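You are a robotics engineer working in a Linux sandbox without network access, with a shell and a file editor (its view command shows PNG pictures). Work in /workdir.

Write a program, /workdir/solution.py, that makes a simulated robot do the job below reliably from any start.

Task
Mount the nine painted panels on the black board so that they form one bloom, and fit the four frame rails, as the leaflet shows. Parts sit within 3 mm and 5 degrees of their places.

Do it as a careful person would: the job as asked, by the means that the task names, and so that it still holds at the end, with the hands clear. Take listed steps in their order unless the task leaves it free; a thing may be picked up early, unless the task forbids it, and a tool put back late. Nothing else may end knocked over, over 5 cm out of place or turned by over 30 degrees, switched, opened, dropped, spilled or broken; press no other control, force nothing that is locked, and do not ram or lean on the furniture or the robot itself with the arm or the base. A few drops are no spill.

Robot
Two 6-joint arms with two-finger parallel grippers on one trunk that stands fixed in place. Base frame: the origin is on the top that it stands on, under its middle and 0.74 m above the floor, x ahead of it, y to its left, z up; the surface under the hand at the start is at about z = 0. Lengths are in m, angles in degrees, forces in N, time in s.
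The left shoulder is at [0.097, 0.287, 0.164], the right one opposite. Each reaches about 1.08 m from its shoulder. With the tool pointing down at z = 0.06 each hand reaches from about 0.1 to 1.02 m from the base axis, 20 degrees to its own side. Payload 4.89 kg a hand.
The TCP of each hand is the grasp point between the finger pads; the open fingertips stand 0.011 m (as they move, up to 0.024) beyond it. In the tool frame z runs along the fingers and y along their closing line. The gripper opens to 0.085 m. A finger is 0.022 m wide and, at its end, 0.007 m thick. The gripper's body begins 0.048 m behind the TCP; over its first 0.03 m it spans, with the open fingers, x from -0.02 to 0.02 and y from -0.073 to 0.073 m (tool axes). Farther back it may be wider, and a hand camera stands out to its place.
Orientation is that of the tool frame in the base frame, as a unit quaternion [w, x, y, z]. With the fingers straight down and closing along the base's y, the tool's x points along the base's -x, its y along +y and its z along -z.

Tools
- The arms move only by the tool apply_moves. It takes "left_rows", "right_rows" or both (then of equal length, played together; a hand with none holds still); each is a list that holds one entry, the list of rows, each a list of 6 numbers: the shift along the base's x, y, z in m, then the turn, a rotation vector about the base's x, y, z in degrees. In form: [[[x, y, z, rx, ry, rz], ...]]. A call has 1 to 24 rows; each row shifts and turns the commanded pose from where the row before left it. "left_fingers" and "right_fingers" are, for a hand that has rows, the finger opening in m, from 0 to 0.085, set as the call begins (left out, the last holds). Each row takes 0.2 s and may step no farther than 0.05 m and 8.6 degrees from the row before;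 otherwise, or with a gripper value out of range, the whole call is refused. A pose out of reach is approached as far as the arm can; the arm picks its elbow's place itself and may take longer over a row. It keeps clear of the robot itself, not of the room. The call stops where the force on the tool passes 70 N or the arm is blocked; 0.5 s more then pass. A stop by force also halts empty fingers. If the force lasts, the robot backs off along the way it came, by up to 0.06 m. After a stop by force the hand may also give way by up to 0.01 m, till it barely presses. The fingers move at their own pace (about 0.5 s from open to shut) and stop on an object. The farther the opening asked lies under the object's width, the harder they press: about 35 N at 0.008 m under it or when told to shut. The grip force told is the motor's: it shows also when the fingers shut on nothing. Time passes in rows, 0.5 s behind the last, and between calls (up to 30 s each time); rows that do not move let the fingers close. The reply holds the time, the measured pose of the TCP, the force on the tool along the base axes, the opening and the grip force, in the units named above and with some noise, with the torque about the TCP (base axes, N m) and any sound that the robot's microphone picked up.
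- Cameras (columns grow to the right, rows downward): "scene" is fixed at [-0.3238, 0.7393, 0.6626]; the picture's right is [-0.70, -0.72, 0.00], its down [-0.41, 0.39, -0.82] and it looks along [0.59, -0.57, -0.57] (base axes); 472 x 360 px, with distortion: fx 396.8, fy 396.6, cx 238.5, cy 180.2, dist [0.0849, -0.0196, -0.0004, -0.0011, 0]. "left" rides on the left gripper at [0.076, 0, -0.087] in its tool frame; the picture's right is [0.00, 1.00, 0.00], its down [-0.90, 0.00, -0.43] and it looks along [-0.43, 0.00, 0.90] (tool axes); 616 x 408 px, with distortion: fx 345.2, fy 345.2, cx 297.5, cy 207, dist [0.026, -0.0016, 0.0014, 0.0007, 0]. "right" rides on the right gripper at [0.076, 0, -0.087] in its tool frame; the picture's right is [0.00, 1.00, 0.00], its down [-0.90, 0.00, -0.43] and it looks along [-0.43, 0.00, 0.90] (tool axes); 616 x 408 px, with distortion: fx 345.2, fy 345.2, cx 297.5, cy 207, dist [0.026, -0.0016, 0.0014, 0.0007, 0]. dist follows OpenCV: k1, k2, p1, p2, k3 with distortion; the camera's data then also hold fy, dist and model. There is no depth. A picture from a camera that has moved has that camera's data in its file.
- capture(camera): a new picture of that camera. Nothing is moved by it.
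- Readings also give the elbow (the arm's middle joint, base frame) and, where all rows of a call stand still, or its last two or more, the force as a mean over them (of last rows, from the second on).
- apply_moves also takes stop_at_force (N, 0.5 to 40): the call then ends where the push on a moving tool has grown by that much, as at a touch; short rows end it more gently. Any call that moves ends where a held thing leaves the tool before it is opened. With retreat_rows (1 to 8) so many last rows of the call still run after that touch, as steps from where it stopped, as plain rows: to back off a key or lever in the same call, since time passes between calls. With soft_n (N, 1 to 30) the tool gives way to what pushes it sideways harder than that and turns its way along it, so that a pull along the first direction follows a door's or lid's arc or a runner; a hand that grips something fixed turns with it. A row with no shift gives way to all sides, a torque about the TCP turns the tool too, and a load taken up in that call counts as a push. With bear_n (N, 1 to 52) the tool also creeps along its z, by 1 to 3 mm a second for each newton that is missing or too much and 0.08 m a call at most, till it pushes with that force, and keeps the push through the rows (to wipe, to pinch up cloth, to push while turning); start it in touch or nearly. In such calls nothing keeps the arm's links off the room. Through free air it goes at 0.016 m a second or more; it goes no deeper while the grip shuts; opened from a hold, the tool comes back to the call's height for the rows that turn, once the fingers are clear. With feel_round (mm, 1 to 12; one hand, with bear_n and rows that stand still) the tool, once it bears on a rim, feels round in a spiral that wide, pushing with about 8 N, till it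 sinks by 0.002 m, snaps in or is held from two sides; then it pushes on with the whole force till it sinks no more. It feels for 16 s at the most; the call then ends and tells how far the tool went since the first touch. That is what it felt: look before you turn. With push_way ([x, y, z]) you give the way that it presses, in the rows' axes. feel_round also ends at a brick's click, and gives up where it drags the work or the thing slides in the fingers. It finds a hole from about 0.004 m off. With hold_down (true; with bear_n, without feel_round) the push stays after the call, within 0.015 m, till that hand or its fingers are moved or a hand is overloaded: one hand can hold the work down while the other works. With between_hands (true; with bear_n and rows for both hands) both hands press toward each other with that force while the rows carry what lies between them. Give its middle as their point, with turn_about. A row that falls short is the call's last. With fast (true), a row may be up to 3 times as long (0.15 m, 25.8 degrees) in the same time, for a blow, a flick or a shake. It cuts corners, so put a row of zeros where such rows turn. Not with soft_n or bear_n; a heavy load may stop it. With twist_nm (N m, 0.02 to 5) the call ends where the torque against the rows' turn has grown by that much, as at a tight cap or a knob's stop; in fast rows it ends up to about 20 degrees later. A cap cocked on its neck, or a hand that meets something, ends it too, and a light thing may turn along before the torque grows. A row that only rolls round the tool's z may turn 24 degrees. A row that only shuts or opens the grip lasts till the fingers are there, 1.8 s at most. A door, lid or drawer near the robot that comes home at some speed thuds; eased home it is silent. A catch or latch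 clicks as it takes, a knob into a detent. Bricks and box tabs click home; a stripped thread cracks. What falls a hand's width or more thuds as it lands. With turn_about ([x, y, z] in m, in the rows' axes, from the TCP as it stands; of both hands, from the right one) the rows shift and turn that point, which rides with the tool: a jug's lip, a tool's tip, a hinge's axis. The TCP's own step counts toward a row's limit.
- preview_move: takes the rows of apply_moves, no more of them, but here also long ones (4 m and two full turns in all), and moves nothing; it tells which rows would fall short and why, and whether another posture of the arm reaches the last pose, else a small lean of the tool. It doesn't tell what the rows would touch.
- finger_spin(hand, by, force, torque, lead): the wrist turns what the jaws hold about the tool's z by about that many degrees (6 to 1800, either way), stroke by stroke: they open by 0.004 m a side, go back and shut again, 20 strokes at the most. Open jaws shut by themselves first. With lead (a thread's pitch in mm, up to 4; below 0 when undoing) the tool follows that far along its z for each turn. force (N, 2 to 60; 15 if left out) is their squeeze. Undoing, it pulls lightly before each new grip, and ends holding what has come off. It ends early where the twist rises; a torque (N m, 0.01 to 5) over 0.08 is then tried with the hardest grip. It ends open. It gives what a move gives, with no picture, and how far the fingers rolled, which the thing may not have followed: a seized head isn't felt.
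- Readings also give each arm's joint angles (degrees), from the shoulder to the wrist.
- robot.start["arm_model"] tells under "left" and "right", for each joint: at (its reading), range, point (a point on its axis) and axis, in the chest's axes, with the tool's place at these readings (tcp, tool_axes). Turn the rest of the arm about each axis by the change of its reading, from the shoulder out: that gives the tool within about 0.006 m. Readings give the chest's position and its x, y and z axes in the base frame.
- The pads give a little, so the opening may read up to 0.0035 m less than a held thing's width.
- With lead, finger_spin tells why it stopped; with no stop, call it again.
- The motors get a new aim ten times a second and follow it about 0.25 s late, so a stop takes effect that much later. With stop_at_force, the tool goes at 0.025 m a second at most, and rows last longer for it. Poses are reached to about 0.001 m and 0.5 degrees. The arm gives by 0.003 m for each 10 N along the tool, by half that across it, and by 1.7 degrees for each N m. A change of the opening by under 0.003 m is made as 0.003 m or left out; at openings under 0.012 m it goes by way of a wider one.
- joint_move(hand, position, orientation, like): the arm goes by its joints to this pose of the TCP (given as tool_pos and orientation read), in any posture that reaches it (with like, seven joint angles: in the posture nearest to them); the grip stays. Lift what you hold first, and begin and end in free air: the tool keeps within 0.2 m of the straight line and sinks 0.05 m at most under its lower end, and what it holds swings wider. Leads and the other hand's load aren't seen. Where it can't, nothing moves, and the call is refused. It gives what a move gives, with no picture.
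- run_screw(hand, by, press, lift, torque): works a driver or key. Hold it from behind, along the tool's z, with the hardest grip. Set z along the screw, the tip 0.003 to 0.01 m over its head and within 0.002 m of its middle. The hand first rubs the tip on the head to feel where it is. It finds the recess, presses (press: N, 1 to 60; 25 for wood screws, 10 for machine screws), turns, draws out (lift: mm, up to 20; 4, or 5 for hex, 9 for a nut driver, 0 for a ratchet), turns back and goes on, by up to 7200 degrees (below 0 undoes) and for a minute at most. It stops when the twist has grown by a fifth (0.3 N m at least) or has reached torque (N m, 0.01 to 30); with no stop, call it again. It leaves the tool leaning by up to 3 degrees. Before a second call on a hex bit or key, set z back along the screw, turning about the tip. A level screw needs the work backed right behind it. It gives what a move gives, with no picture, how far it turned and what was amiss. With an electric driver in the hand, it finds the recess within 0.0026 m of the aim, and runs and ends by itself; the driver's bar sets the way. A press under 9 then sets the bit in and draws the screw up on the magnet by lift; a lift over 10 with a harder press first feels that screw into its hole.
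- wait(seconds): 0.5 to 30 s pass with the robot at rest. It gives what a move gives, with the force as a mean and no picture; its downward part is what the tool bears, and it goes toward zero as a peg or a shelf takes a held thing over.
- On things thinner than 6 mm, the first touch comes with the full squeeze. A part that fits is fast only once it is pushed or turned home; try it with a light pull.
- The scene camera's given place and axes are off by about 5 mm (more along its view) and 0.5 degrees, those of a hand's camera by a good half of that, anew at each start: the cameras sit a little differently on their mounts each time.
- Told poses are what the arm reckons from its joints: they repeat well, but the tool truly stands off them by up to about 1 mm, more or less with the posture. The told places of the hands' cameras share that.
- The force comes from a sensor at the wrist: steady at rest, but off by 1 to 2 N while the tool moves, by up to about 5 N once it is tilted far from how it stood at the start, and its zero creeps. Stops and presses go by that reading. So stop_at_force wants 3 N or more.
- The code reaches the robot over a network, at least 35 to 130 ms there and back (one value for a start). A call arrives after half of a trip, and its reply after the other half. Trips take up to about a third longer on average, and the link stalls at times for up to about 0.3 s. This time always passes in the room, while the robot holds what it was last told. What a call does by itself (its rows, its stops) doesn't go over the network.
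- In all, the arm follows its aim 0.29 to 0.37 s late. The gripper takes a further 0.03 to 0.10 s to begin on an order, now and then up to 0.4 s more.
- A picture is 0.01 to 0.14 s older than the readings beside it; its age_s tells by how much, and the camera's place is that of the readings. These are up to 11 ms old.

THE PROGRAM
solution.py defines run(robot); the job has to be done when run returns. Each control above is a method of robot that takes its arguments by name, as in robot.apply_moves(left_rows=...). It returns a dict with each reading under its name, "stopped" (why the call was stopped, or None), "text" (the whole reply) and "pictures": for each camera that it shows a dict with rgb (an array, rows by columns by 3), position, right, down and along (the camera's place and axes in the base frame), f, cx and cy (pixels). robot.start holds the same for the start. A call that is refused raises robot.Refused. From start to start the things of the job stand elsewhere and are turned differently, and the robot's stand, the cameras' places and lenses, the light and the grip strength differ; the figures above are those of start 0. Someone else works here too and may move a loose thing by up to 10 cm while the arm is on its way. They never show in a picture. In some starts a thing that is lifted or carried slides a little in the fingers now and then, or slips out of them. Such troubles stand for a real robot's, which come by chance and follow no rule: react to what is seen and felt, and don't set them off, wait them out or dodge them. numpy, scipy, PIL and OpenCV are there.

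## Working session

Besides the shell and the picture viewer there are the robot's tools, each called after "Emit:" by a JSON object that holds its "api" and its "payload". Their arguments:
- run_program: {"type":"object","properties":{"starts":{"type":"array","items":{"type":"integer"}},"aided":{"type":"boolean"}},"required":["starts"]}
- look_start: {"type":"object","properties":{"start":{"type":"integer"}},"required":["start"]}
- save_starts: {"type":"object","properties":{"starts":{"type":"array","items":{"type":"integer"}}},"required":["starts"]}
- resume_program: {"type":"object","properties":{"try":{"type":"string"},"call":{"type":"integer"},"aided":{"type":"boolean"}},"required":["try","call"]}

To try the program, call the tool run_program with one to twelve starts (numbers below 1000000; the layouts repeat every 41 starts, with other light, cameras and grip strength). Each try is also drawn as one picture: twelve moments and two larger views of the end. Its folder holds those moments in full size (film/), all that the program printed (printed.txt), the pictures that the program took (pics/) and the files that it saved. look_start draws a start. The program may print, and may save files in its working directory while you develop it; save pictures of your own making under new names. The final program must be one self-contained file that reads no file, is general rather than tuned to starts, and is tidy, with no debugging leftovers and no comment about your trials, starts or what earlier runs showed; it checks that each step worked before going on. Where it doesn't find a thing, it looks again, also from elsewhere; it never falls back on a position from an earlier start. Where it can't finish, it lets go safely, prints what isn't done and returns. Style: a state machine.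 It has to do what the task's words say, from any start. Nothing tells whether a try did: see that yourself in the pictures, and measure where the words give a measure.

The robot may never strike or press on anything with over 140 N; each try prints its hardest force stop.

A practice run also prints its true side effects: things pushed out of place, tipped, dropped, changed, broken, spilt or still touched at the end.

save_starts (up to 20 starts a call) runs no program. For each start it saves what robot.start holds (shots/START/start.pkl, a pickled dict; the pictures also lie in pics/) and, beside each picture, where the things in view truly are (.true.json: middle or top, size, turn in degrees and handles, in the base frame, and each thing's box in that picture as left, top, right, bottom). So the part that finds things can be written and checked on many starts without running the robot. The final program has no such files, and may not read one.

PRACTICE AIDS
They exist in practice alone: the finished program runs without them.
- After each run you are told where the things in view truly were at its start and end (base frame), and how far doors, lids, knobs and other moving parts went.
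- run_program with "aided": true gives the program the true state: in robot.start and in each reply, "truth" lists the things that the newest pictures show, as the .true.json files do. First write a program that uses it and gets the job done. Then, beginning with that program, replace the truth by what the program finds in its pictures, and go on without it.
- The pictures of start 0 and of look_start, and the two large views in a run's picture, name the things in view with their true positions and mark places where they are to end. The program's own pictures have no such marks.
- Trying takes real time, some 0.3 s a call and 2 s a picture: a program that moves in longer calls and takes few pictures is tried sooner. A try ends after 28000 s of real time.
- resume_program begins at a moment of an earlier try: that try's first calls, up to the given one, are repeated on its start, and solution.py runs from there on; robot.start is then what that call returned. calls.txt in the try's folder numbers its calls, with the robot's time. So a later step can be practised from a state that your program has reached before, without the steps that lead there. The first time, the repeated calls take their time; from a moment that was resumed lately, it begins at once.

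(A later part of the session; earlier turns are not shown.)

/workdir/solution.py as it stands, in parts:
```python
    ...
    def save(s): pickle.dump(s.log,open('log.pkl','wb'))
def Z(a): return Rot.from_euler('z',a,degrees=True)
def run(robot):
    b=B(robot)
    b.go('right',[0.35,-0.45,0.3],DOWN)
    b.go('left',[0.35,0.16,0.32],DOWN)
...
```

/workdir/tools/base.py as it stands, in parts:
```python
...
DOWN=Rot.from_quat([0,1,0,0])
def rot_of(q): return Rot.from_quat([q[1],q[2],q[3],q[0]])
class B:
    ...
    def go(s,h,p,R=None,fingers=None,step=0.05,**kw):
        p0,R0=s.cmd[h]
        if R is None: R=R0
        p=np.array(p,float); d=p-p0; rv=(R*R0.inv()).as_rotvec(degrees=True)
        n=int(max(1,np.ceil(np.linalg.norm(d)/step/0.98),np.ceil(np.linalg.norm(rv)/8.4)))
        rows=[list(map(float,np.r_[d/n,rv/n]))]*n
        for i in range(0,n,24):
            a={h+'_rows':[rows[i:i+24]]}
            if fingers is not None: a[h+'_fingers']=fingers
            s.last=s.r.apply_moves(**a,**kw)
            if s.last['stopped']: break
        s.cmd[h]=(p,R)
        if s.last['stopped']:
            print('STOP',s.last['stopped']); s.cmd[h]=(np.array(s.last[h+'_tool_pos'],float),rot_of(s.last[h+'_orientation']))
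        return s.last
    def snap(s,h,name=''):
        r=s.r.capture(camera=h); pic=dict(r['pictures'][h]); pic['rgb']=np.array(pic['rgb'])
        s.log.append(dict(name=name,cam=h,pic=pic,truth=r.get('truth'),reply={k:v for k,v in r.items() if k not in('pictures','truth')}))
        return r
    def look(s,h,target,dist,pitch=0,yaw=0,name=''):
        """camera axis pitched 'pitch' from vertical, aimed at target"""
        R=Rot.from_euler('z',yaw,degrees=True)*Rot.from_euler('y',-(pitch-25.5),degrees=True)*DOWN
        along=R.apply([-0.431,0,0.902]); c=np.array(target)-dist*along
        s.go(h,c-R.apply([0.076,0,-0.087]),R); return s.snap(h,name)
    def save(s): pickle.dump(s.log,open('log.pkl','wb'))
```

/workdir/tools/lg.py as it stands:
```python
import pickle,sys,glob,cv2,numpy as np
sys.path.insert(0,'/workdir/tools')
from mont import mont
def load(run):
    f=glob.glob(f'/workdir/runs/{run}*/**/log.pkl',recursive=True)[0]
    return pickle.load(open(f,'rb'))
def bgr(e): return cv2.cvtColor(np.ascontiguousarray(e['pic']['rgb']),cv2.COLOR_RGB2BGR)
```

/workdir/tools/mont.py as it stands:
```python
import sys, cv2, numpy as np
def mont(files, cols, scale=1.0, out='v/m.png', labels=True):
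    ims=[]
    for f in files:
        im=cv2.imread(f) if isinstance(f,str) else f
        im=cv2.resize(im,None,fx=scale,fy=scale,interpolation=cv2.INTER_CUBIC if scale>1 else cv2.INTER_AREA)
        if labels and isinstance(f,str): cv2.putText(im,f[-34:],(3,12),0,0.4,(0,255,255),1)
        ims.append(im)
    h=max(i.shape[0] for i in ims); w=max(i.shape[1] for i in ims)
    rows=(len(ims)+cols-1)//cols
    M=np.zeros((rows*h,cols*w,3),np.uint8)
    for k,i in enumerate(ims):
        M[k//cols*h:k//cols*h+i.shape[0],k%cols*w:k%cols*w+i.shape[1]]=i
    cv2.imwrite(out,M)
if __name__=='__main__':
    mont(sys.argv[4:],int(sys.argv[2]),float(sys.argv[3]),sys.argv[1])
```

```bash
cd /workdir; cat > tools/geo.py <<'E'
import sys; sys.path.insert(0,'/workdir/tools')
from lg import *
from scipy.spatial.transform import Rotation as Rot
from scipy.optimize import least_squares
from scipy.ndimage import map_coordinates
np.set_printoptions(precision=4,suppress=True,linewidth=170)
def camRT(p):
    R=np.c_[p['right'],p['down'],p['along']]; u,_,v=np.linalg.svd(R); return u@v,np.array(p['position'])
def proj(p,R,t,X):
    c=(X-t)@R; x=c[...,0]/c[...,2]; y=c[...,1]/c[...,2]; k1,k2,p1,p2,k3=p['dist']; r=x*x+y*y; g=1+r*(k1+r*(k2+r*k3))
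    return np.stack([p['f']*(x*g+2*p1*x*y+p2*(r+2*x*x))+p['cx'],p['fy']*(y*g+p1*(r+2*y*y)+2*p2*x*y)+p['cy']],-1)
def prism(levels,c):
    """levels: (hx,hy,z)"""
    V=np.array([[c[0]+sx*hx,c[1]+sy*hy,z] for hx,hy,z in levels for sx,sy in((1,1),(-1,1),(-1,-1),(1,-1))])
    n=len(levels); F=[[3,2,1,0],[4*n-4,4*n-3,4*n-2,4*n-1]]+[[4*l+i,4*l+(i+1)%4,4*l+4+(i+1)%4,4*l+4+i] for l in range(n-1) for i in range(4)]
    return V,F
def edges(V,F,eye):
    front=[np.dot(np.cross(V[f[1]]-V[f[0]],V[f[2]]-V[f[1]]),eye-V[f[0]])>0 for f in F]
    E={}
    for k,f in enumerate(F):
        for i in range(4): E.setdefault(tuple(sorted((f[i],f[(i+1)%4]))),[]).append(front[k])
    return [(a,b,sum(v)) for (a,b),v in E.items() if any(v)]
E
cat > tools/ba1.py <<'E'
from geo import *
L=load('006'); L5=load('005')
views=[e['pic'] for e in L[:14]]+[L5[7]['pic'],L5[8]['pic']]
W=[.038,.058,.048]; H=[.043,.054,.033]; YC=[.065,.005,-.060]; XC=[.0555,-.005,-.0605]
names='rx ry rz tx ty tz bx by byaw zb shrink h1 h2 ch hx hy x0 x1 x2 y0 y1 y2'.split()
x0=np.array([0,0,0,0,0,0,.332,.03,0,.008,.0075,.006,.009,.003,.107,.114]+XC+YC)
def bodies(x):
    zb,sh,h1,h2,ch,hx,hy=x[9:16]; B=[prism([(hx,hy,0),(hx,hy,zb)],(0,0))]
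    for i in range(3):
        for j in range(3):
            a,b=H[i]/2-sh,W[j]/2-sh
            B.append(prism([(a,b,zb),(a,b,zb+h1),(a-ch,b-ch,zb+h2)],(x[16+i],x[19+j])))
    Rb=Rot.from_euler('z',x[8]).as_matrix()
    return [(V@Rb.T+[x[6],x[7],0],F) for V,F in B]
def cam(p,x,dv):
    R,t=camRT(p); return R@Rot.from_rotvec(x[:3]+dv[:3]).as_matrix(), t+R@(x[3:6]+dv[3:])
def fingers(p):
    m=np.ones((408,616),bool); m[250:,:200]=0; m[250:,390:]=0; return m
x=x0.copy(); DV=np.zeros((len(views),6))
for it,rad in enumerate([7,5,3,2,2,2]):
    B=bodies(x); M=[]
    for vi,p in enumerate(views):
        g=cv2.GaussianBlur(p['rgb'].astype(np.float32).mean(2),(0,0),0.6); R,t=cam(p,x,DV[vi]); ok=fingers(p); m=[]
        for bi,(V,F) in enumerate(B):
            for a,b,nf in edges(V,F,t):
                if nf==2 and (it<3 or bi==0): continue
                n=max(1,int(np.linalg.norm(V[a]-V[b])/(.005 if bi else .01)))
                if np.linalg.norm(V[a]-V[b])<.008: continue
                s=(np.arange(n)+.5)/n; X=V[a]+s[:,None]*(V[b]-V[a]); u=proj(p,R,t,X); tg=proj(p,R,t,X+1e-3*(V[b]-V[a]))-u; tg/=np.linalg.norm(tg,axis=1)[:,None]; nr=tg[:,::-1]*[1,-1]
                o=np.arange(-rad-1,rad+1.01,.25)
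                for k in range(n):
                    if not(5<u[k,0]<610 and 5<u[k,1]<402) or not ok[int(u[k,1]),int(u[k,0])]: continue
                    P=u[k]+o[:,None,None]*nr[k]+np.arange(-2,3)[None,:,None]*tg[k]
                    pr=map_coordinates(g,[P[...,1],P[...,0]],order=3,prefilter=False).mean(1); d=np.abs(pr[4:]-pr[:-4]); j=d.argmax()
                    if j in(0,len(d)-1) or d[j]<(3 if nf==2 else 8): continue
                    off=o[j+2]+.25*.5*(d[j-1]-d[j+1])/(d[j-1]-2*d[j]+d[j+1])
                    m.append((bi,a,b,s[k],*(u[k]+off*nr[k]),*nr[k],nf))
        M.append(np.array(m))
    def res(z,per=False):
        x=z[:len(x0)]; dv=z[len(x0):].reshape(-1,6) if len(z)>len(x0) else DV
        B=bodies(x); VV=np.zeros((10,12,3))
        for i,(V,F) in enumerate(B): VV[i,:len(V)]=V
        out=[]
        for p,m,d in zip(views,M,dv):
            i=m[:,:3].astype(int); A=VV[i[:,0],i[:,1]]; Bv=VV[i[:,0],i[:,2]]; X=A+m[:,3:4]*(Bv-A)
            out.append(((proj(p,*cam(p,x,d),X)-m[:,4:6])*m[:,6:8]).sum(1))
        if per: return out
        return np.r_[np.concatenate(out),(x[9:]-x0[9:])*(3000 if it<2 else 30),(dv[:,:3]*300).ravel(),(dv[:,3:]*1000).ravel()]
    z=least_squares(res,np.r_[x,DV.ravel()] if it>2 else x,loss='cauchy',f_scale=max(.3,rad/6),x_scale=1e-3,max_nfev=20).x
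    x=z[:len(x0)]
    if it>2: DV=z[len(x0):].reshape(-1,6)
    print(it,np.array([np.median(np.abs(r)) for r in res(z,True)]).round(2))
print({n:round(v*1000,2) for n,v in zip(names,x)}); print((DV*1000).round(2))
ims=[]
for vi in(3,6,12,13):
    p=views[vi]; im=cv2.resize(cv2.cvtColor(p['rgb'],cv2.COLOR_RGB2BGR),None,fx=2,fy=2,interpolation=cv2.INTER_CUBIC); R,t=cam(p,x,DV[vi])
    for V,F in bodies(x):
        for a,b,nf in edges(V,F,t):
            for u in proj(p,R,t,V[a]+np.linspace(0,1,12)[:,None]*(V[b]-V[a])): cv2.circle(im,tuple(np.round((u+.5)*2-.5).astype(int)),1,(255,0,0),-1)
    ims.append(im)
mont(ims[2:],2,.8,'v/a.png')
pickle.dump((x,DV),open('v/ba1.pkl','wb'))
E
time python3 tools/ba1.py
```

```text
0 [0.21 0.13 0.2  0.23 0.19 0.16 0.3  0.22 0.21 0.43 0.33 0.25 0.28 0.31 0.17 0.24]
1 [0.18 0.1  0.19 0.21 0.19 0.16 0.2  0.18 0.2  0.28 0.23 0.16 0.13 0.24 0.15 0.17]
2 [0.18 0.09 0.19 0.21 0.17 0.13 0.19 0.17 0.2  0.23 0.2  0.13 0.12 0.24 0.15 0.17]
3 [0.18 0.13 0.15 0.16 0.15 0.14 0.16 0.15 0.17 0.12 0.15 0.16 0.17 0.16 0.18 0.17]
4 [0.2  0.13 0.16 0.17 0.15 0.14 0.18 0.14 0.18 0.14 0.14 0.16 0.18 0.16 0.21 0.19]
5 [0.2  0.13 0.16 0.17 0.15 0.15 0.18 0.14 0.18 0.14 0.14 0.16 0.18 0.16 0.22 0.18]
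{'rx': np.float64(0.03), 'ry': np.float64(4.41), 'rz': np.float64(0.53), 'tx': np.float64(2.1), 'ty': np.float64(0.28), 'tz': np.float64(-1.45), 'bx': np.float64(332.64), 'by': np.float64(28.41), 'byaw': np.float64(-0.58), 'zb': np.float64(8.93), 'shrink': np.float64(7.4), 'h1': np.float64(6.83), 'h2': np.float64(10.35), 'ch': np.float64(2.31), 'hx': np.float64(107.04), 'hy': np.float64(114.05), 'x0': np.float64(55.67), 'x1': np.float64(-5.07), 'x2': np.float64(-60.71), 'y0': np.float64(65.25), 'y1': np.float64(5.08), 'y2': np.float64(-60.15)}
[[ 1.88  0.59 -0.19  0.1   0.49 -0.08]
 [ 0.18 -0.02 -0.31  0.06 -0.07 -0.12]
 [ 0.81 -0.29  0.14  0.23  0.23  0.07]
 [ 0.02  0.03 -0.34 -0.15 -0.24 -0.03]
 [ 1.01  0.02 -0.45 -0.09  0.09  0.25]
 [ 0.21 -0.47  0.13  0.04 -0.   -0.11]
 [-0.41 -0.43  0.4  -0.09 -0.06 -0.63]
 [-0.35  0.15  0.02  0.11 -0.11  0.  ]
 [-0.06 -0.48 -0.03 -0.22  0.09  0.1 ]
 [-1.11 -0.28 -0.68 -0.07  0.1  -0.56]
 [-1.3  -1.02 -0.69  0.18 -0.14  0.16]
 [-0.72  0.14  0.14 -0.01 -0.01 -0.06]
 [-0.31  0.39  0.53  0.16 -0.15  0.26]
 [ 0.94  0.45  0.7  -0.04 -0.1   0.18]
 [ 5.2   0.51  0.04 -0.    1.73  0.05]
 [-0.11  0.38  0.58 -0.21  0.13 -0.22]]
real	0m15.102s
user	0m22.468s
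sys	0m0.287s
```

View /workdir/v/a.png

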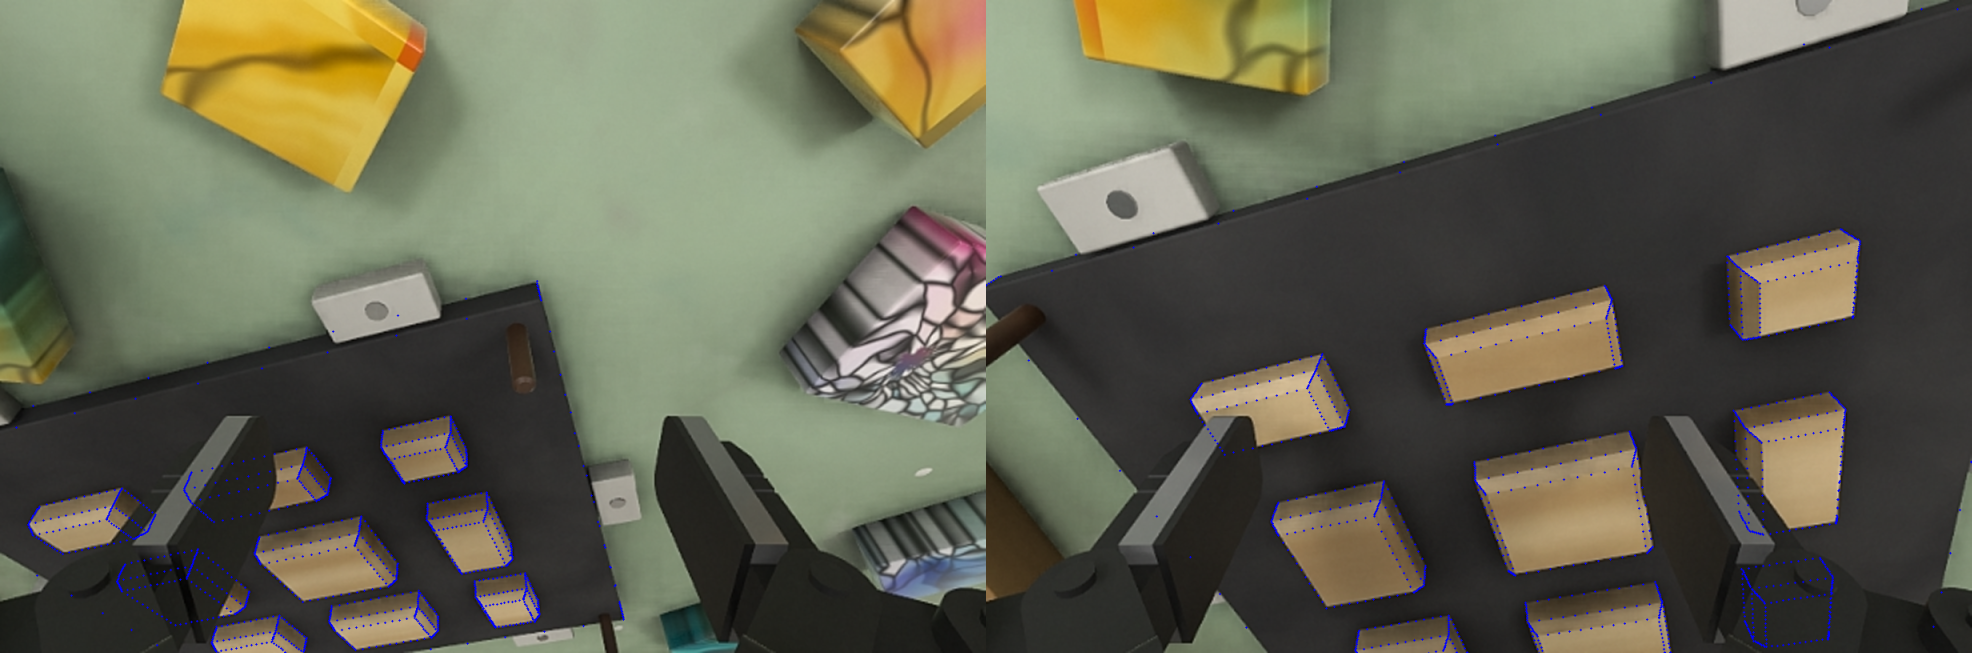

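```bash
cd /workdir; python3 - <<'E'
s=open('tools/base.py').read()
s=s.replace("""        p0,R0=s.cmd[h]
""","""        p0,R0=s.cmd[h]
        if np.linalg.norm(p0-s.last[h+'_tool_pos'])>0.004 or (R0*rot_of(s.last[h+'_orientation']).inv()).magnitude()>0.03:
            print('resync',p0,s.last[h+'_tool_pos']); p0,R0=np.array(s.last[h+'_tool_pos'],float),rot_of(s.last[h+'_orientation'])
""")
s+='''def Z(a): return Rot.from_euler('z',a,degrees=True)
def show(tag,r,h):
    print(tag,r['time'],r[h+'_tool_pos'],r[h+'_orientation'],r[h+'_contact_force'],r[h+'_ft_torque'],r[h+'_width'],r[h+'_grasp_force'],r['stopped'],[k+str(v) for k,v in r.items() if not k.startswith(('left_','right_','chest','left joints','right joints')) and k not in('stopped','text','time','truth','pictures')])
'''
open('tools/base.py','w').write(s)
E
cat tools/base.py > solution.py; cat >> solution.py <<'E'
def run(robot):
    b=B(robot); h='left'
    def W(t=0.5): b.last=robot.wait(seconds=t); return b.last
    b.go('right',[0.35,-0.45,0.3],DOWN)
    b.go(h,[0.35,0.16,0.32],DOWN)
    r=b.go(h,[0.43,0.39,0.04],DOWN); show('arr',r,h)
    for i in range(3): show('wait',W(),h)
    for w in(0.085,0.07,0.055,0.04,0.025):
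        b.go(h,[0.43,0.39,0.032],DOWN,fingers=w); W(1)
        r=b.go(h,[0.43,0.39,0.0],step=0.002,stop_at_force=4); show('touch %g'%w,r,h); show('   ',W(),h)
    b.go(h,[0.43,0.39,0.1],DOWN,fingers=0.075)
    b.go(h,[0.269,0.250,0.1],Z(-33)*DOWN); W()
    b.snap(h,'hover')
    r=b.go(h,[0.269,0.250,0.026],stop_at_force=8); show('down',r,h)
    r=b.go(h,[0.269,0.250,0.026],fingers=0.045); show('grip',r,h); show('   ',W(),h)
    b.snap(h,'held')
    r=b.go(h,[0.269,0.250,0.07]); show('lift',r,h)
    b.go(h,[0.33,0.14,0.2],Z(-90)*Rot.from_euler('y',-70,degrees=True)*DOWN)
    b.look('right',[0.33,0.115,0.19],0.17,90,90,'under')
    b.look('right',[0.33,0.115,0.19],0.17,75,65,'under')
    b.go('right',[0.35,-0.3,0.3],DOWN)
    C=np.array([0.3326-0.005,0.0284+0.005,0])
    b.go(h,C+[0,0,0.065],DOWN); W(); b.snap(h,'held')
    for dx,dy in[(0,0),(0,.002),(0,.003),(0,.004),(0,.005),(0,-.003),(0,-.004),(.003,0),(.004,0),(-.003,0),(-.004,0),(0,0)]:
        b.go(h,C+[dx,dy,0.050],DOWN)
        r=b.go(h,C+[dx,dy,0.030],step=0.002,stop_at_force=6); show('place %g %g'%(dx,dy),r,h)
        b.go(h,b.cmd[h][0]*[1,1,0]+[0,0,0.05])
    r=b.go(h,C+[0,0,0.030],step=0.002,stop_at_force=6); show('place',r,h)
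    b.snap(h,'seated')
    r=b.go(h,b.cmd[h][0],fingers=0.064); show('open',r,h)
    b.go(h,C+[0,0,0.12]); W(); r=b.snap(h,'after'); print([t for t in r['truth'] if t['size'][0]==0.058])
    b.go(h,[0.4,0.4,0.3],DOWN)
    h='right'
    for yaw,pitch,d in[(0,5,0.3),(-45,20,0.28),(-90,10,0.28),(45,25,0.28),(90,10,0.28),(150,20,0.3),(60,20,0.3)]:
        b.look(h,[0.332,0.03,0.02],d,pitch,yaw,'x'); b.log.pop(); W(); b.snap(h,'board')
    b.go(h,[0.344,-0.146,0.2],Z(-7)*DOWN,fingers=0.04); W(); b.snap(h,'railhover')
    b.look(h,[0.245,-0.134,0.011],0.13,20,-7,'railend')
    b.save()
E
```

```text
(no output)
```

Emit:
{"api": "run_program", "payload": {"starts": [4], "aided": true}}

```text
start 4: the program ran to its end; ended at 144 s after 120 calls; force stops 0; side effects: none; picture: runs/007_start4/film.png
truly, at the start (base frame, m): painted panel middle [0.474, 0.188, 0.009], turned -70.0 degrees; painted panel middle [0.41, 0.284, 0.009], turned -73.0 degrees; painted panel middle [0.362, 0.481, 0.009], turned 157.0 degrees; painted panel middle [0.174, 0.004, 0.009], turned 66.0 degrees; painted panel middle [0.269, 0.251, 0.009], turned -123.0 degrees; painted panel middle [0.529, 0.386, 0.009], turned 10.0 degrees; painted panel middle [0.153, 0.11, 0.009], turned -139.0 degrees; painted panel middle [0.173, 0.24, 0.009], turned 129.0 degrees; painted panel middle [0.293, 0.347, 0.009], turned -52.0 degrees; short frame rail middle [0.344, -0.146, 0.011], turned 173.0 degrees; long frame rail middle [0.382, -0.2, 0.011], turned -3.0 degrees; short frame rail middle [0.307, -0.278, 0.011], turned -2.0 degrees; long frame rail middle [0.304, -0.342, 0.011], turned -170.0 degrees; framing leaflet middle [0.617, 0.064, 0.133], turned -90.0 degrees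; poured clock face middle [0.337, -0.43, 0.034], turned -70.0 degrees; back board middle [0.332, 0.03, 0.016], turned -90.0 degrees
truly, at the end (base frame, m): painted panel middle [0.474, 0.188, 0.009], turned -70.0 degrees; painted panel middle [0.41, 0.284, 0.009], turned -73.0 degrees; painted panel middle [0.362, 0.481, 0.009], turned 157.0 degrees; painted panel middle [0.174, 0.004, 0.009], turned 66.0 degrees; painted panel middle [0.321, 0.035, 0.024], turned -92.0 degrees; painted panel middle [0.529, 0.386, 0.009], turned 10.0 degrees; painted panel middle [0.173, 0.24, 0.009], turned 129.0 degrees; painted panel middle [0.293, 0.347, 0.009], turned -52.0 degrees; short frame rail middle [0.344, -0.146, 0.011], turned 173.0 degrees; long frame rail middle [0.382, -0.2, 0.011], turned -3.0 degrees; short frame rail middle [0.307, -0.278, 0.011], turned -2.0 degrees; back board middle [0.332, 0.03, 0.016], turned -90.0 degrees; framing leaflet middle [0.617, 0.064, 0.133], turned -90.0 degrees
e force on the tool changed by as much as was asked; the commanded pose now lies on the row's line, as far along as the tool got"]
STOP stopped in row 3 (left hand): the force on the tool changed by as much as was asked; the commanded pose now lies on the row's line, as far along as the tool got
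place -0.004 0 100.8 [0.3233, 0.0337, 0.0497] [-0.001, 0.001, 1.0, -0.002] [0.0, -0.3, 0.5] [-0.01, 0.01, -0.02] 0.058 38.8 stopped in row 3 (left hand): the force on the tool changed by as much as was asked; the commanded pose now lies on the row's line, as far along as the tool got ["stopped in row 3 (left hand)the force on the tool changed by as much as was asked; the commanded pose now lies on the row's line, as far along as the tool got"]
STOP stopped in row 4 (left hand): the force on the tool changed by as much as was asked; the commanded pose now lies on the row's line, as far along as the tool got
place 0 0 104.1 [0.3277, 0.0333, 0.0495] [0.003, 0.0, 1.0, 0.0] [-0.4, -0.3, 0.9] [0.03, -0.08, -0.01] 0.058 38.6 stopped in row 4 (left hand): the force on the tool changed by as much as was asked; the commanded pose now lies on the row's line, as far along as the tool got ["stopped in row 4 (left hand)the force on the tool changed by as much as was asked; the commanded pose now lies on the row's line, as far along as the tool got"]
STOP stopped in row 3 (left hand): the force on the tool changed by as much as was asked; the commanded pose now lies on the row's line, as far along as the tool got
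place 106.3 [0.3277, 0.0332, 0.0495] [0.003, 0.0, 1.0, 0.0] [-0.2, -0.1, 0.7] [-0.01, -0.07, -0.01] 0.058 39.2 stopped in row 3 (left hand): the force on the tool changed by as much as was asked; the commanded pose now lies on the row's line, as far along as the tool got ["stopped in row 3 (left hand)the force on the tool changed by as much as was asked; the commanded pose now lies on the row's line, as far along as the tool got"]
open 107.5 [0.3276, 0.0333, 0.0495] [0.003, 0.0, 1.0, 0.0] [-0.1, -0.1, 0.0] [0.0, -0.02, -0.01] 0.0639 0.1 None []
[{'name': 'painted panel', 'centre': [0.41, 0.284, 0.009], 'size': [0.058, 0.043, 0.018], 'yaw': -73.0, 'tilt': 0, 'foot_top_z': [0.0, 0.018]}, {'name': 'painted panel', 'centre': [0.321, 0.035, 0.024], 'size': [0.058, 0.054, 0.018], 'yaw': -92.0, 'tilt': 12, 'foot_top_z': [0.009, 0.038]}, {'name': 'painted panel', 'centre': [0.173, 0.24, 0.009], 'size': [0.058, 0.033, 0.018], 'yaw': 129.0, 'tilt': 0, 'foot_top_z': [0.0, 0.018]}]
```

```bash
cd /workdir; grep -v ^STOP runs/007_start4/printed.txt | sed 's/(left hand).*//' | cut -c1-190; python3 - <<'E'
import sys; sys.path.insert(0,'tools')
from lg import *
L=load('007')
print([(i,e['name']) for i,e in enumerate(L)])
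mont([cv2.rotate(bgr(L[i]),cv2.ROTATE_180) for i in (0,1,2,3,4,5,6,14,15)],3,1,'v/a.png')
for i in(1,4,5): print([t for t in L[i]['truth'] if t['size'][:2]==[.058,.054]])
E
```

```text
arr 5.6 [0.4295, 0.3905, 0.0397] [-0.001, 0.0, 1.0, -0.002] [-0.5, -0.2, -0.1] [0.03, -0.1, 0.0] 0.0851 0.0 None []
wait 6.7 [0.4293, 0.3905, 0.0393] [0.0, 0.0, 1.0, 0.0] [0.1, -0.4, 0.2] [0.05, 0.01, 0.0] 0.0851 0.1 None []
wait 7.7 [0.4293, 0.3905, 0.0393] [0.0, 0.0, 1.0, 0.0] [-0.3, -0.4, 0.3] [0.04, -0.03, 0.0] 0.0851 0.1 None []
wait 8.8 [0.4293, 0.3905, 0.0393] [0.0, 0.0, 1.0, 0.0] [-0.1, -0.4, 0.1] [0.06, 0.0, 0.0] 0.0851 0.0 None []
touch 0.085 14.5 [0.4294, 0.3906, 0.0111] [0.0, 0.0, 1.0, 0.0] [-0.1, 0.2, 1.2] [-0.02, -0.03, -0.02] 0.0851 0.0 stopped in row 13 
    15.6 [0.4294, 0.3906, 0.0111] [0.0, 0.0, 1.0, 0.0] [-0.2, -0.2, 0.7] [0.03, -0.03, 0.0] 0.0851 0.2 None []
touch 0.07 20.9 [0.4311, 0.3898, 0.0164] [0.0, 0.0, 1.0, 0.0] [0.2, -0.1, 0.5] [0.01, 0.0, -0.01] 0.0704 0.1 stopped in row 11 
    21.9 [0.431, 0.3898, 0.0164] [0.0, 0.0, 1.0, 0.0] [0.1, -0.2, 0.5] [0.02, 0.01, 0.0] 0.0704 0.4 None []
touch 0.055 27.4 [0.4295, 0.3904, 0.0199] [0.0, 0.0, 1.0, 0.0] [0.0, -0.1, 0.8] [0.0, -0.05, 0.03] 0.0557 0.2 stopped in row 8 
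    28.4 [0.4295, 0.3904, 0.0199] [0.0, 0.0, 1.0, 0.0] [0.1, 0.0, 0.7] [0.0, 0.01, 0.02] 0.0557 0.0 None []
touch 0.04 33.6 [0.4302, 0.3897, 0.0227] [0.0, 0.0, 1.0, 0.0] [0.2, -0.2, 1.2] [0.03, -0.02, 0.01] 0.04 0.0 stopped in row 7 
    34.7 [0.4302, 0.3897, 0.0227] [0.0, 0.0, 1.0, 0.0] [0.1, -0.4, 0.6] [0.06, -0.01, 0.0] 0.04 0.0 None []
touch 0.025 39.8 [0.4301, 0.3897, 0.0242] [0.0, 0.0, 1.0, 0.0] [0.2, -0.3, 1.2] [0.05, 0.01, -0.01] 0.0248 0.1 stopped in row 7 
    40.9 [0.43, 0.3897, 0.0242] [0.0, 0.0, 1.0, 0.0] [0.1, -0.3, 0.6] [0.04, 0.0, -0.01] 0.0253 0.0 None []
down 48.6 [0.2691, 0.2502, 0.0258] [-0.001, 0.282, 0.959, 0.001] [0.0, -0.2, 0.4] [0.05, 0.0, 0.01] 0.0757 0.0 None []
grip 49.7 [0.2691, 0.2502, 0.0258] [0.0, 0.282, 0.959, 0.001] [0.2, -0.4, 0.8] [0.05, 0.01, -0.01] 0.058 38.5 None []
    50.8 [0.2691, 0.2502, 0.0258] [0.0, 0.282, 0.959, 0.001] [0.2, -0.3, 0.9] [0.03, -0.01, -0.01] 0.058 38.8 None []
lift 51.8 [0.2679, 0.2506, 0.0694] [-0.001, 0.282, 0.959, 0.001] [0.1, -0.2, -0.5] [0.03, 0.02, -0.02] 0.058 38.9 None []
place 0 0 69.5 [0.3265, 0.0339, 0.0494] [0.002, 0.001, 1.0, 0.001] [0.1, -0.3, 1.0] [0.02, -0.01, 0.0] 0.058 38.4 stopped in row 3 
place 0 0.002 72.5 [0.3273, 0.0355, 0.0496] [-0.003, 0.001, 1.0, 0.0] [0.0, -0.3, 0.6] [0.04, -0.03, 0.0] 0.058 38.8 stopped in row 3 
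place 0 0.003 75.6 [0.3278, 0.0363, 0.0495] [0.003, -0.003, 1.0, -0.003] [0.0, -0.4, 0.7] [0.04, -0.06, 0.0] 0.058 38.7 stopped in row 3 
place 0 0.004 78.7 [0.3274, 0.0373, 0.0497] [-0.003, 0.002, 1.0, 0.0] [0.2, -0.2, 0.9] [-0.01, 0.0, 0.0] 0.058 38.7 stopped in row 3 
place 0 0.005 81.8 [0.3281, 0.0384, 0.0494] [0.001, -0.003, 1.0, 0.002] [0.6, -0.4, 0.9] [0.01, 0.05, 0.0] 0.058 38.9 stopped in row 3 
place 0 -0.003 84.8 [0.3275, 0.0308, 0.0493] [0.001, 0.002, 1.0, 0.002] [0.1, -0.1, 0.6] [0.01, 0.02, 0.0] 0.058 38.8 stopped in row 3 
place 0 -0.004 87.8 [0.3273, 0.0293, 0.0497] [-0.002, 0.002, 1.0, -0.004] [-0.1, -0.1, 0.3] [-0.03, 0.02, 0.0] 0.058 39.1 stopped in row 3 
place 0.003 0 91.2 [0.3311, 0.0335, 0.047] [0.003, -0.003, 1.0, 0.002] [1.9, 0.9, 1.1] [0.1, -0.07, -0.04] 0.058 38.4 stopped in row 5 
place 0.004 0 94.6 [0.3317, 0.0338, 0.0468] [-0.002, 0.0, 1.0, 0.003] [0.7, 0.3, 0.1] [0.09, 0.01, 0.02] 0.058 39.0 stopped in row 5 
place -0.003 0 97.8 [0.3245, 0.0329, 0.0494] [0.0, 0.001, 1.0, -0.002] [0.0, -0.5, 0.8] [0.04, -0.03, -0.01] 0.058 39.0 stopped in row 4 
place -0.004 0 100.8 [0.3233, 0.0337, 0.0497] [-0.001, 0.001, 1.0, -0.002] [0.0, -0.3, 0.5] [-0.01, 0.01, -0.02] 0.058 38.8 stopped in row 3 
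place 0 0 104.1 [0.3277, 0.0333, 0.0495] [0.003, 0.0, 1.0, 0.0] [-0.4, -0.3, 0.9] [0.03, -0.08, -0.01] 0.058 38.6 stopped in row 4 
place 106.3 [0.3277, 0.0332, 0.0495] [0.003, 0.0, 1.0, 0.0] [-0.2, -0.1, 0.7] [-0.01, -0.07, -0.01] 0.058 39.2 stopped in row 3 
open 107.5 [0.3276, 0.0333, 0.0495] [0.003, 0.0, 1.0, 0.0] [-0.1, -0.1, 0.0] [0.0, -0.02, -0.01] 0.0639 0.1 None []
[{'name': 'painted panel', 'centre': [0.41, 0.284, 0.009], 'size': [0.058, 0.043, 0.018], 'yaw': -73.0, 'tilt': 0, 'foot_top_z': [0.0, 0.018]}, {'name': 'painted panel', 'centre': [0.321, 0.
[(0, 'hover'), (1, 'held'), (2, 'under'), (3, 'under'), (4, 'held'), (5, 'seated'), (6, 'after'), (7, 'board'), (8, 'board'), (9, 'board'), (10, 'board'), (11, 'board'), (12, 'board'), (13, 'board'), (14, 'railhover'), (15, 'railend')]
[{'name': 'painted panel', 'centre': [0.269, 0.25, 0.009], 'size': [0.058, 0.054, 0.018], 'yaw': -123.0, 'tilt': 0, 'foot_top_z': [0.0, 0.018]}]
[{'name': 'painted panel', 'centre': [0.321, 0.034, 0.044], 'size': [0.058, 0.054, 0.018], 'yaw': -90.0, 'tilt': 0, 'foot_top_z': [0.035, 0.053]}]
[{'name': 'painted panel', 'centre': [0.322, 0.033, 0.028], 'size': [0.058, 0.054, 0.018], 'yaw': -90.0, 'tilt': 0, 'foot_top_z': [0.019, 0.037]}]
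```

View /workdir/v/a.png

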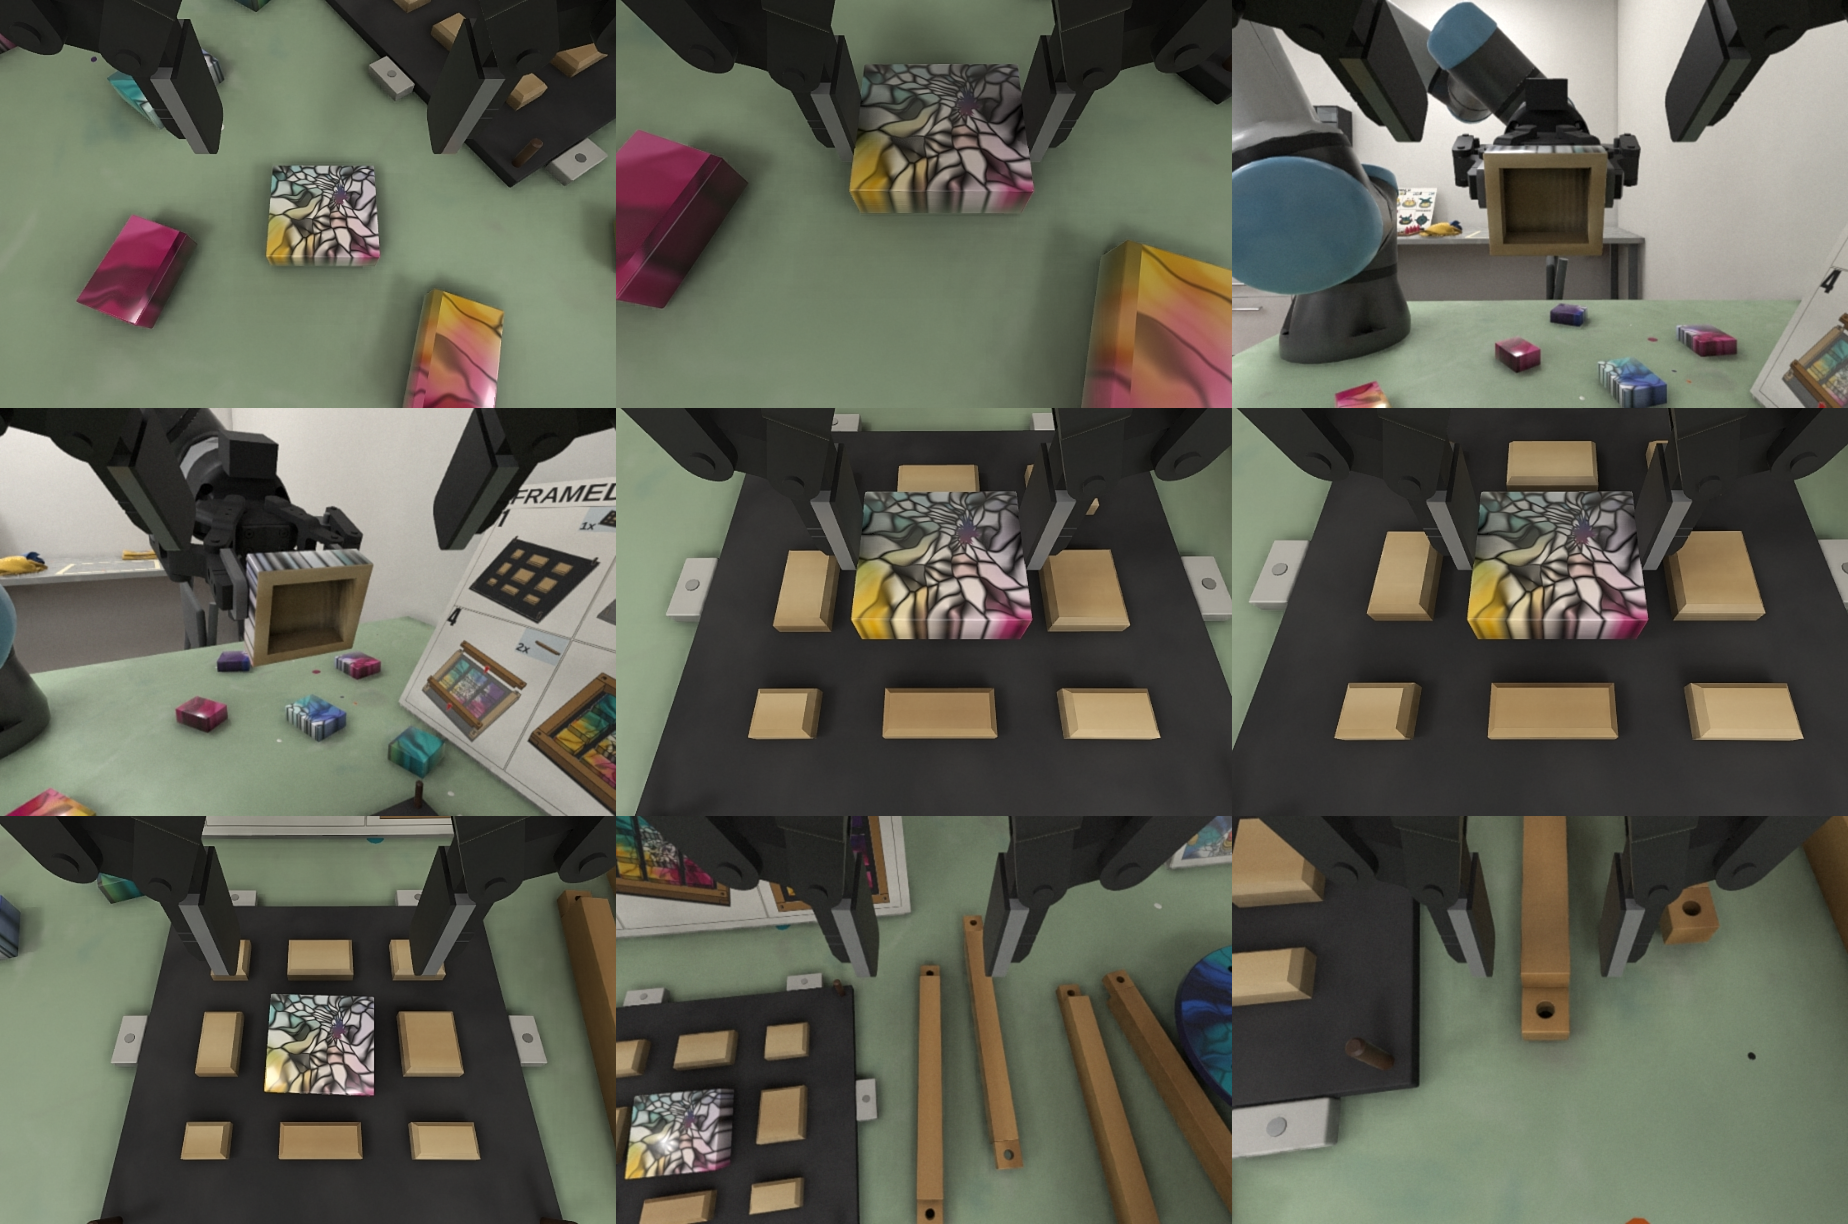

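```bash
cd /workdir
cat > tools/kin.py <<'E'
import numpy as np
from scipy.spatial.transform import Rotation as Rot
UP=np.array([0,0,1.])
def ik(s,p,R):
    B=np.array([.06,.42*s,.164]); z=R[:,2]; W=p-.242*z; d=W-B; r=np.hypot(d[0],d[1])
    if r<.135: return None
    phi=np.arctan2(d[1],d[0])+s*np.arcsin(.134/r)
    er=np.array([np.cos(phi),np.sin(phi),0]); et=np.array([-er[1],er[0],0])
    a=np.cross(z,et); n=np.linalg.norm(a); a/=n
    w=W-.1*a-B; u,v=w@er,w[2]; D=np.hypot(u,v)
    c=(D*D-.425**2-.392**2)/(2*.425*.392)
    if abs(c)>1: return None
    q4=np.arccos(c); q2=np.arctan2(u,v)-np.arctan2(.392*np.sin(q4),.425+.392*c)
    al=np.arctan2(-a[2],a@er); q5=q2+q4-al
    q6=np.arccos(-s*(z@et)); b=np.cross(a,z)
    q7=s*np.arctan2(-R[:,0]@b,-R[:,0]@a)
    return np.degrees([-s*phi,q2,q4,q5,q6,q7])
E
cat tools/base.py tools/kin.py > solution.py; cat >> solution.py <<'E'
import re
def run(robot):
    b=B(robot); h='left'; out=[]
    def W(t=0.5): b.last=robot.wait(seconds=t); return b.last
    def brief(tag,r): print(tag,r[h+'_tool_pos'],r[h+'_orientation'],r[h+'_joint angles'])
    b.go('right',[0.45,-0.55,0.33],DOWN)
    b.go(h,[0.35,0.16,0.32],DOWN)
    b.go(h,[0.33,0.135,0.1],DOWN); brief('a',W())
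    def step(v,n,zeros=2):
        for i in range(n):
            r=robot.apply_moves(left_rows=[[v]+[[0]*6]*zeros]); brief(str(v),r)
    step([.0003,0,0,0,0,0],5); step([-.0003,0,0,0,0,0],5); step([0,.0003,0,0,0,0],4); step([0,-.0003,0,0,0,0],4)
    step([0,0,0,0,0,.15],5); step([0,0,0,0,0,-.15],5); step([0,0,-.004,0,0,0],4); step([0,0,.004,0,0,0],3); step([0,0,0,0,0,0],3)
    for R in(Z(20)*Rot.from_euler('y',20,degrees=True)*DOWN,Z(-60)*Rot.from_euler('x',20,degrees=True)*DOWN):
        b.cmd[h]=(np.array(b.last[h+'_tool_pos']),b.cmd[h][1]); b.go(h,[0.4,0.2,0.2],R); r=W(); print(r[h+'_joint angles'],ik(1,np.array(r[h+'_tool_pos']),rot_of(r[h+'_orientation']).as_matrix()).round(1))
        b.go('right',[0.45,-0.5,0.33],R); r=W(); print(r['right_joint angles'],ik(-1,np.array(r['right_tool_pos']),rot_of(r['right_orientation']).as_matrix()).round(1))
    b.go('right',[0.45,-0.55,0.33],DOWN)
    rng=np.random.default_rng(0)
    def probe(h,p1,R1,p2,tag):
        p0,R0=b.cmd[h]; rv=(R1*R0.inv()).as_rotvec(degrees=True)
        rows=[list(map(float,np.r_[(p1-p0)*[1,1,0],rv])),list(map(float,np.r_[(p1-p0)*[0,0,1],0,0,0])),list(map(float,np.r_[p2-p1,0,0,0]))]
        t=robot.preview_move(**{h+'_rows':[rows]})['text']; out.append((tag,h,p1,R1.as_matrix(),p2,t,{k:b.last[k] for k in b.last if 'tool_pos' in k or 'orient' in k or 'angles' in k or 'width' in k}))
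    b.go(h,[0.45,0.3,0.25],DOWN); W()
    for k in range(160):
        z=rng.choice([0.025,0.025,0.06,0.12,0.2]); yaw=rng.uniform(-170,150); tilt=rng.choice([0,0,rng.uniform(-35,35)])
        probe(h,np.array([.5,.42,z]),Z(yaw)*Rot.from_euler('y',tilt,degrees=True)*DOWN,np.array([.12,.42,z]),'base')
    for k in range(80):
        z=rng.choice([0.025,0.025,0.06,0.12,0.2]); yaw=rng.uniform(-170,110); a=rng.uniform(0,1.7); y=rng.uniform(-.08,.08)
        probe(h,np.array([.3*np.cos(a*.5),.2*np.sin(a),z]),Z(yaw)*DOWN,np.array([-.03,y,z]),'post')
    h='right'
    for park in([.5,.45,.3],[.15,.85,.3]):
        b.go('left',[.45,.7,.3],Z(20)*DOWN); b.go('left',park,Z(20)*DOWN); b.go(h,[0.35,0.0,0.2],DOWN); W()
        for k in range(60):
            z=rng.choice([0.025,0.025,0.06,0.12,0.2]); yaw=rng.uniform(-110,170)
            probe(h,np.array([rng.uniform(.2,.35),.05,z]),Z(yaw)*DOWN,np.array([rng.uniform(0,.25),.45,z]),'other')
    pickle.dump(out,open('probe.pkl','wb'))
    print('\n'*3+'.'*2500)
E
```

```text
(no output)
```

Emit:
{"api": "run_program", "payload": {"starts": [4]}}

```text
start 4: the program ran to its end; ended at 122 s after 421 calls; force stops 0; side effects: none; picture: runs/008_start4/film.png
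truly, at the start (base frame, m): painted panel middle [0.474, 0.188, 0.009], turned -70.0 degrees; painted panel middle [0.41, 0.284, 0.009], turned -73.0 degrees; painted panel middle [0.362, 0.481, 0.009], turned 157.0 degrees; painted panel middle [0.174, 0.004, 0.009], turned 66.0 degrees; painted panel middle [0.269, 0.251, 0.009], turned -123.0 degrees; painted panel middle [0.529, 0.386, 0.009], turned 10.0 degrees; painted panel middle [0.153, 0.11, 0.009], turned -139.0 degrees; painted panel middle [0.173, 0.24, 0.009], turned 129.0 degrees; painted panel middle [0.293, 0.347, 0.009], turned -52.0 degrees; short frame rail middle [0.344, -0.146, 0.011], turned 173.0 degrees; long frame rail middle [0.382, -0.2, 0.011], turned -3.0 degrees; short frame rail middle [0.307, -0.278, 0.011], turned -2.0 degrees; long frame rail middle [0.304, -0.342, 0.011], turned -170.0 degrees; framing leaflet middle [0.617, 0.064, 0.133], turned -90.0 degrees; poured clock face middle [0.337, -0.43, 0.034], turned -70.0 degrees; back board middle [0.332, 0.03, 0.016], turned -90.0 degrees
truly, at the end (base frame, m): painted panel middle [0.474, 0.188, 0.009], turned -70.0 degrees; painted panel middle [0.41, 0.284, 0.009], turned -73.0 degrees; painted panel middle [0.362, 0.481, 0.009], turned 157.0 degrees; painted panel middle [0.269, 0.251, 0.009], turned -123.0 degrees; painted panel middle [0.529, 0.386, 0.009], turned 10.0 degrees; short frame rail middle [0.344, -0.146, 0.011], turned 173.0 degrees; long frame rail middle [0.382, -0.2, 0.011], turned -3.0 degrees; short frame rail middle [0.307, -0.278, 0.011], turned -2.0 degrees; long frame rail middle [0.304, -0.342, 0.011], turned -170.0 degrees; back board middle [0.332, 0.03, 0.016], turned -90.0 degrees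; framing leaflet middle [0.617, 0.064, 0.133], turned -90.0 degrees
...........................................................................................................................................................................................................................................................................................................................................................................................................................................................................................................................................................................................................................................................................................................................................................................................................................................................................................................................................................................................................................................................................................................................................................................................................................................................................................................................................................................................................................................................................................................................................................................................................................................................................................................................................................................................................................................................................................................................................................................................................................................................................................................................................................................................................................................................................................................................................................................................................................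........................................................................................................................................................................
```

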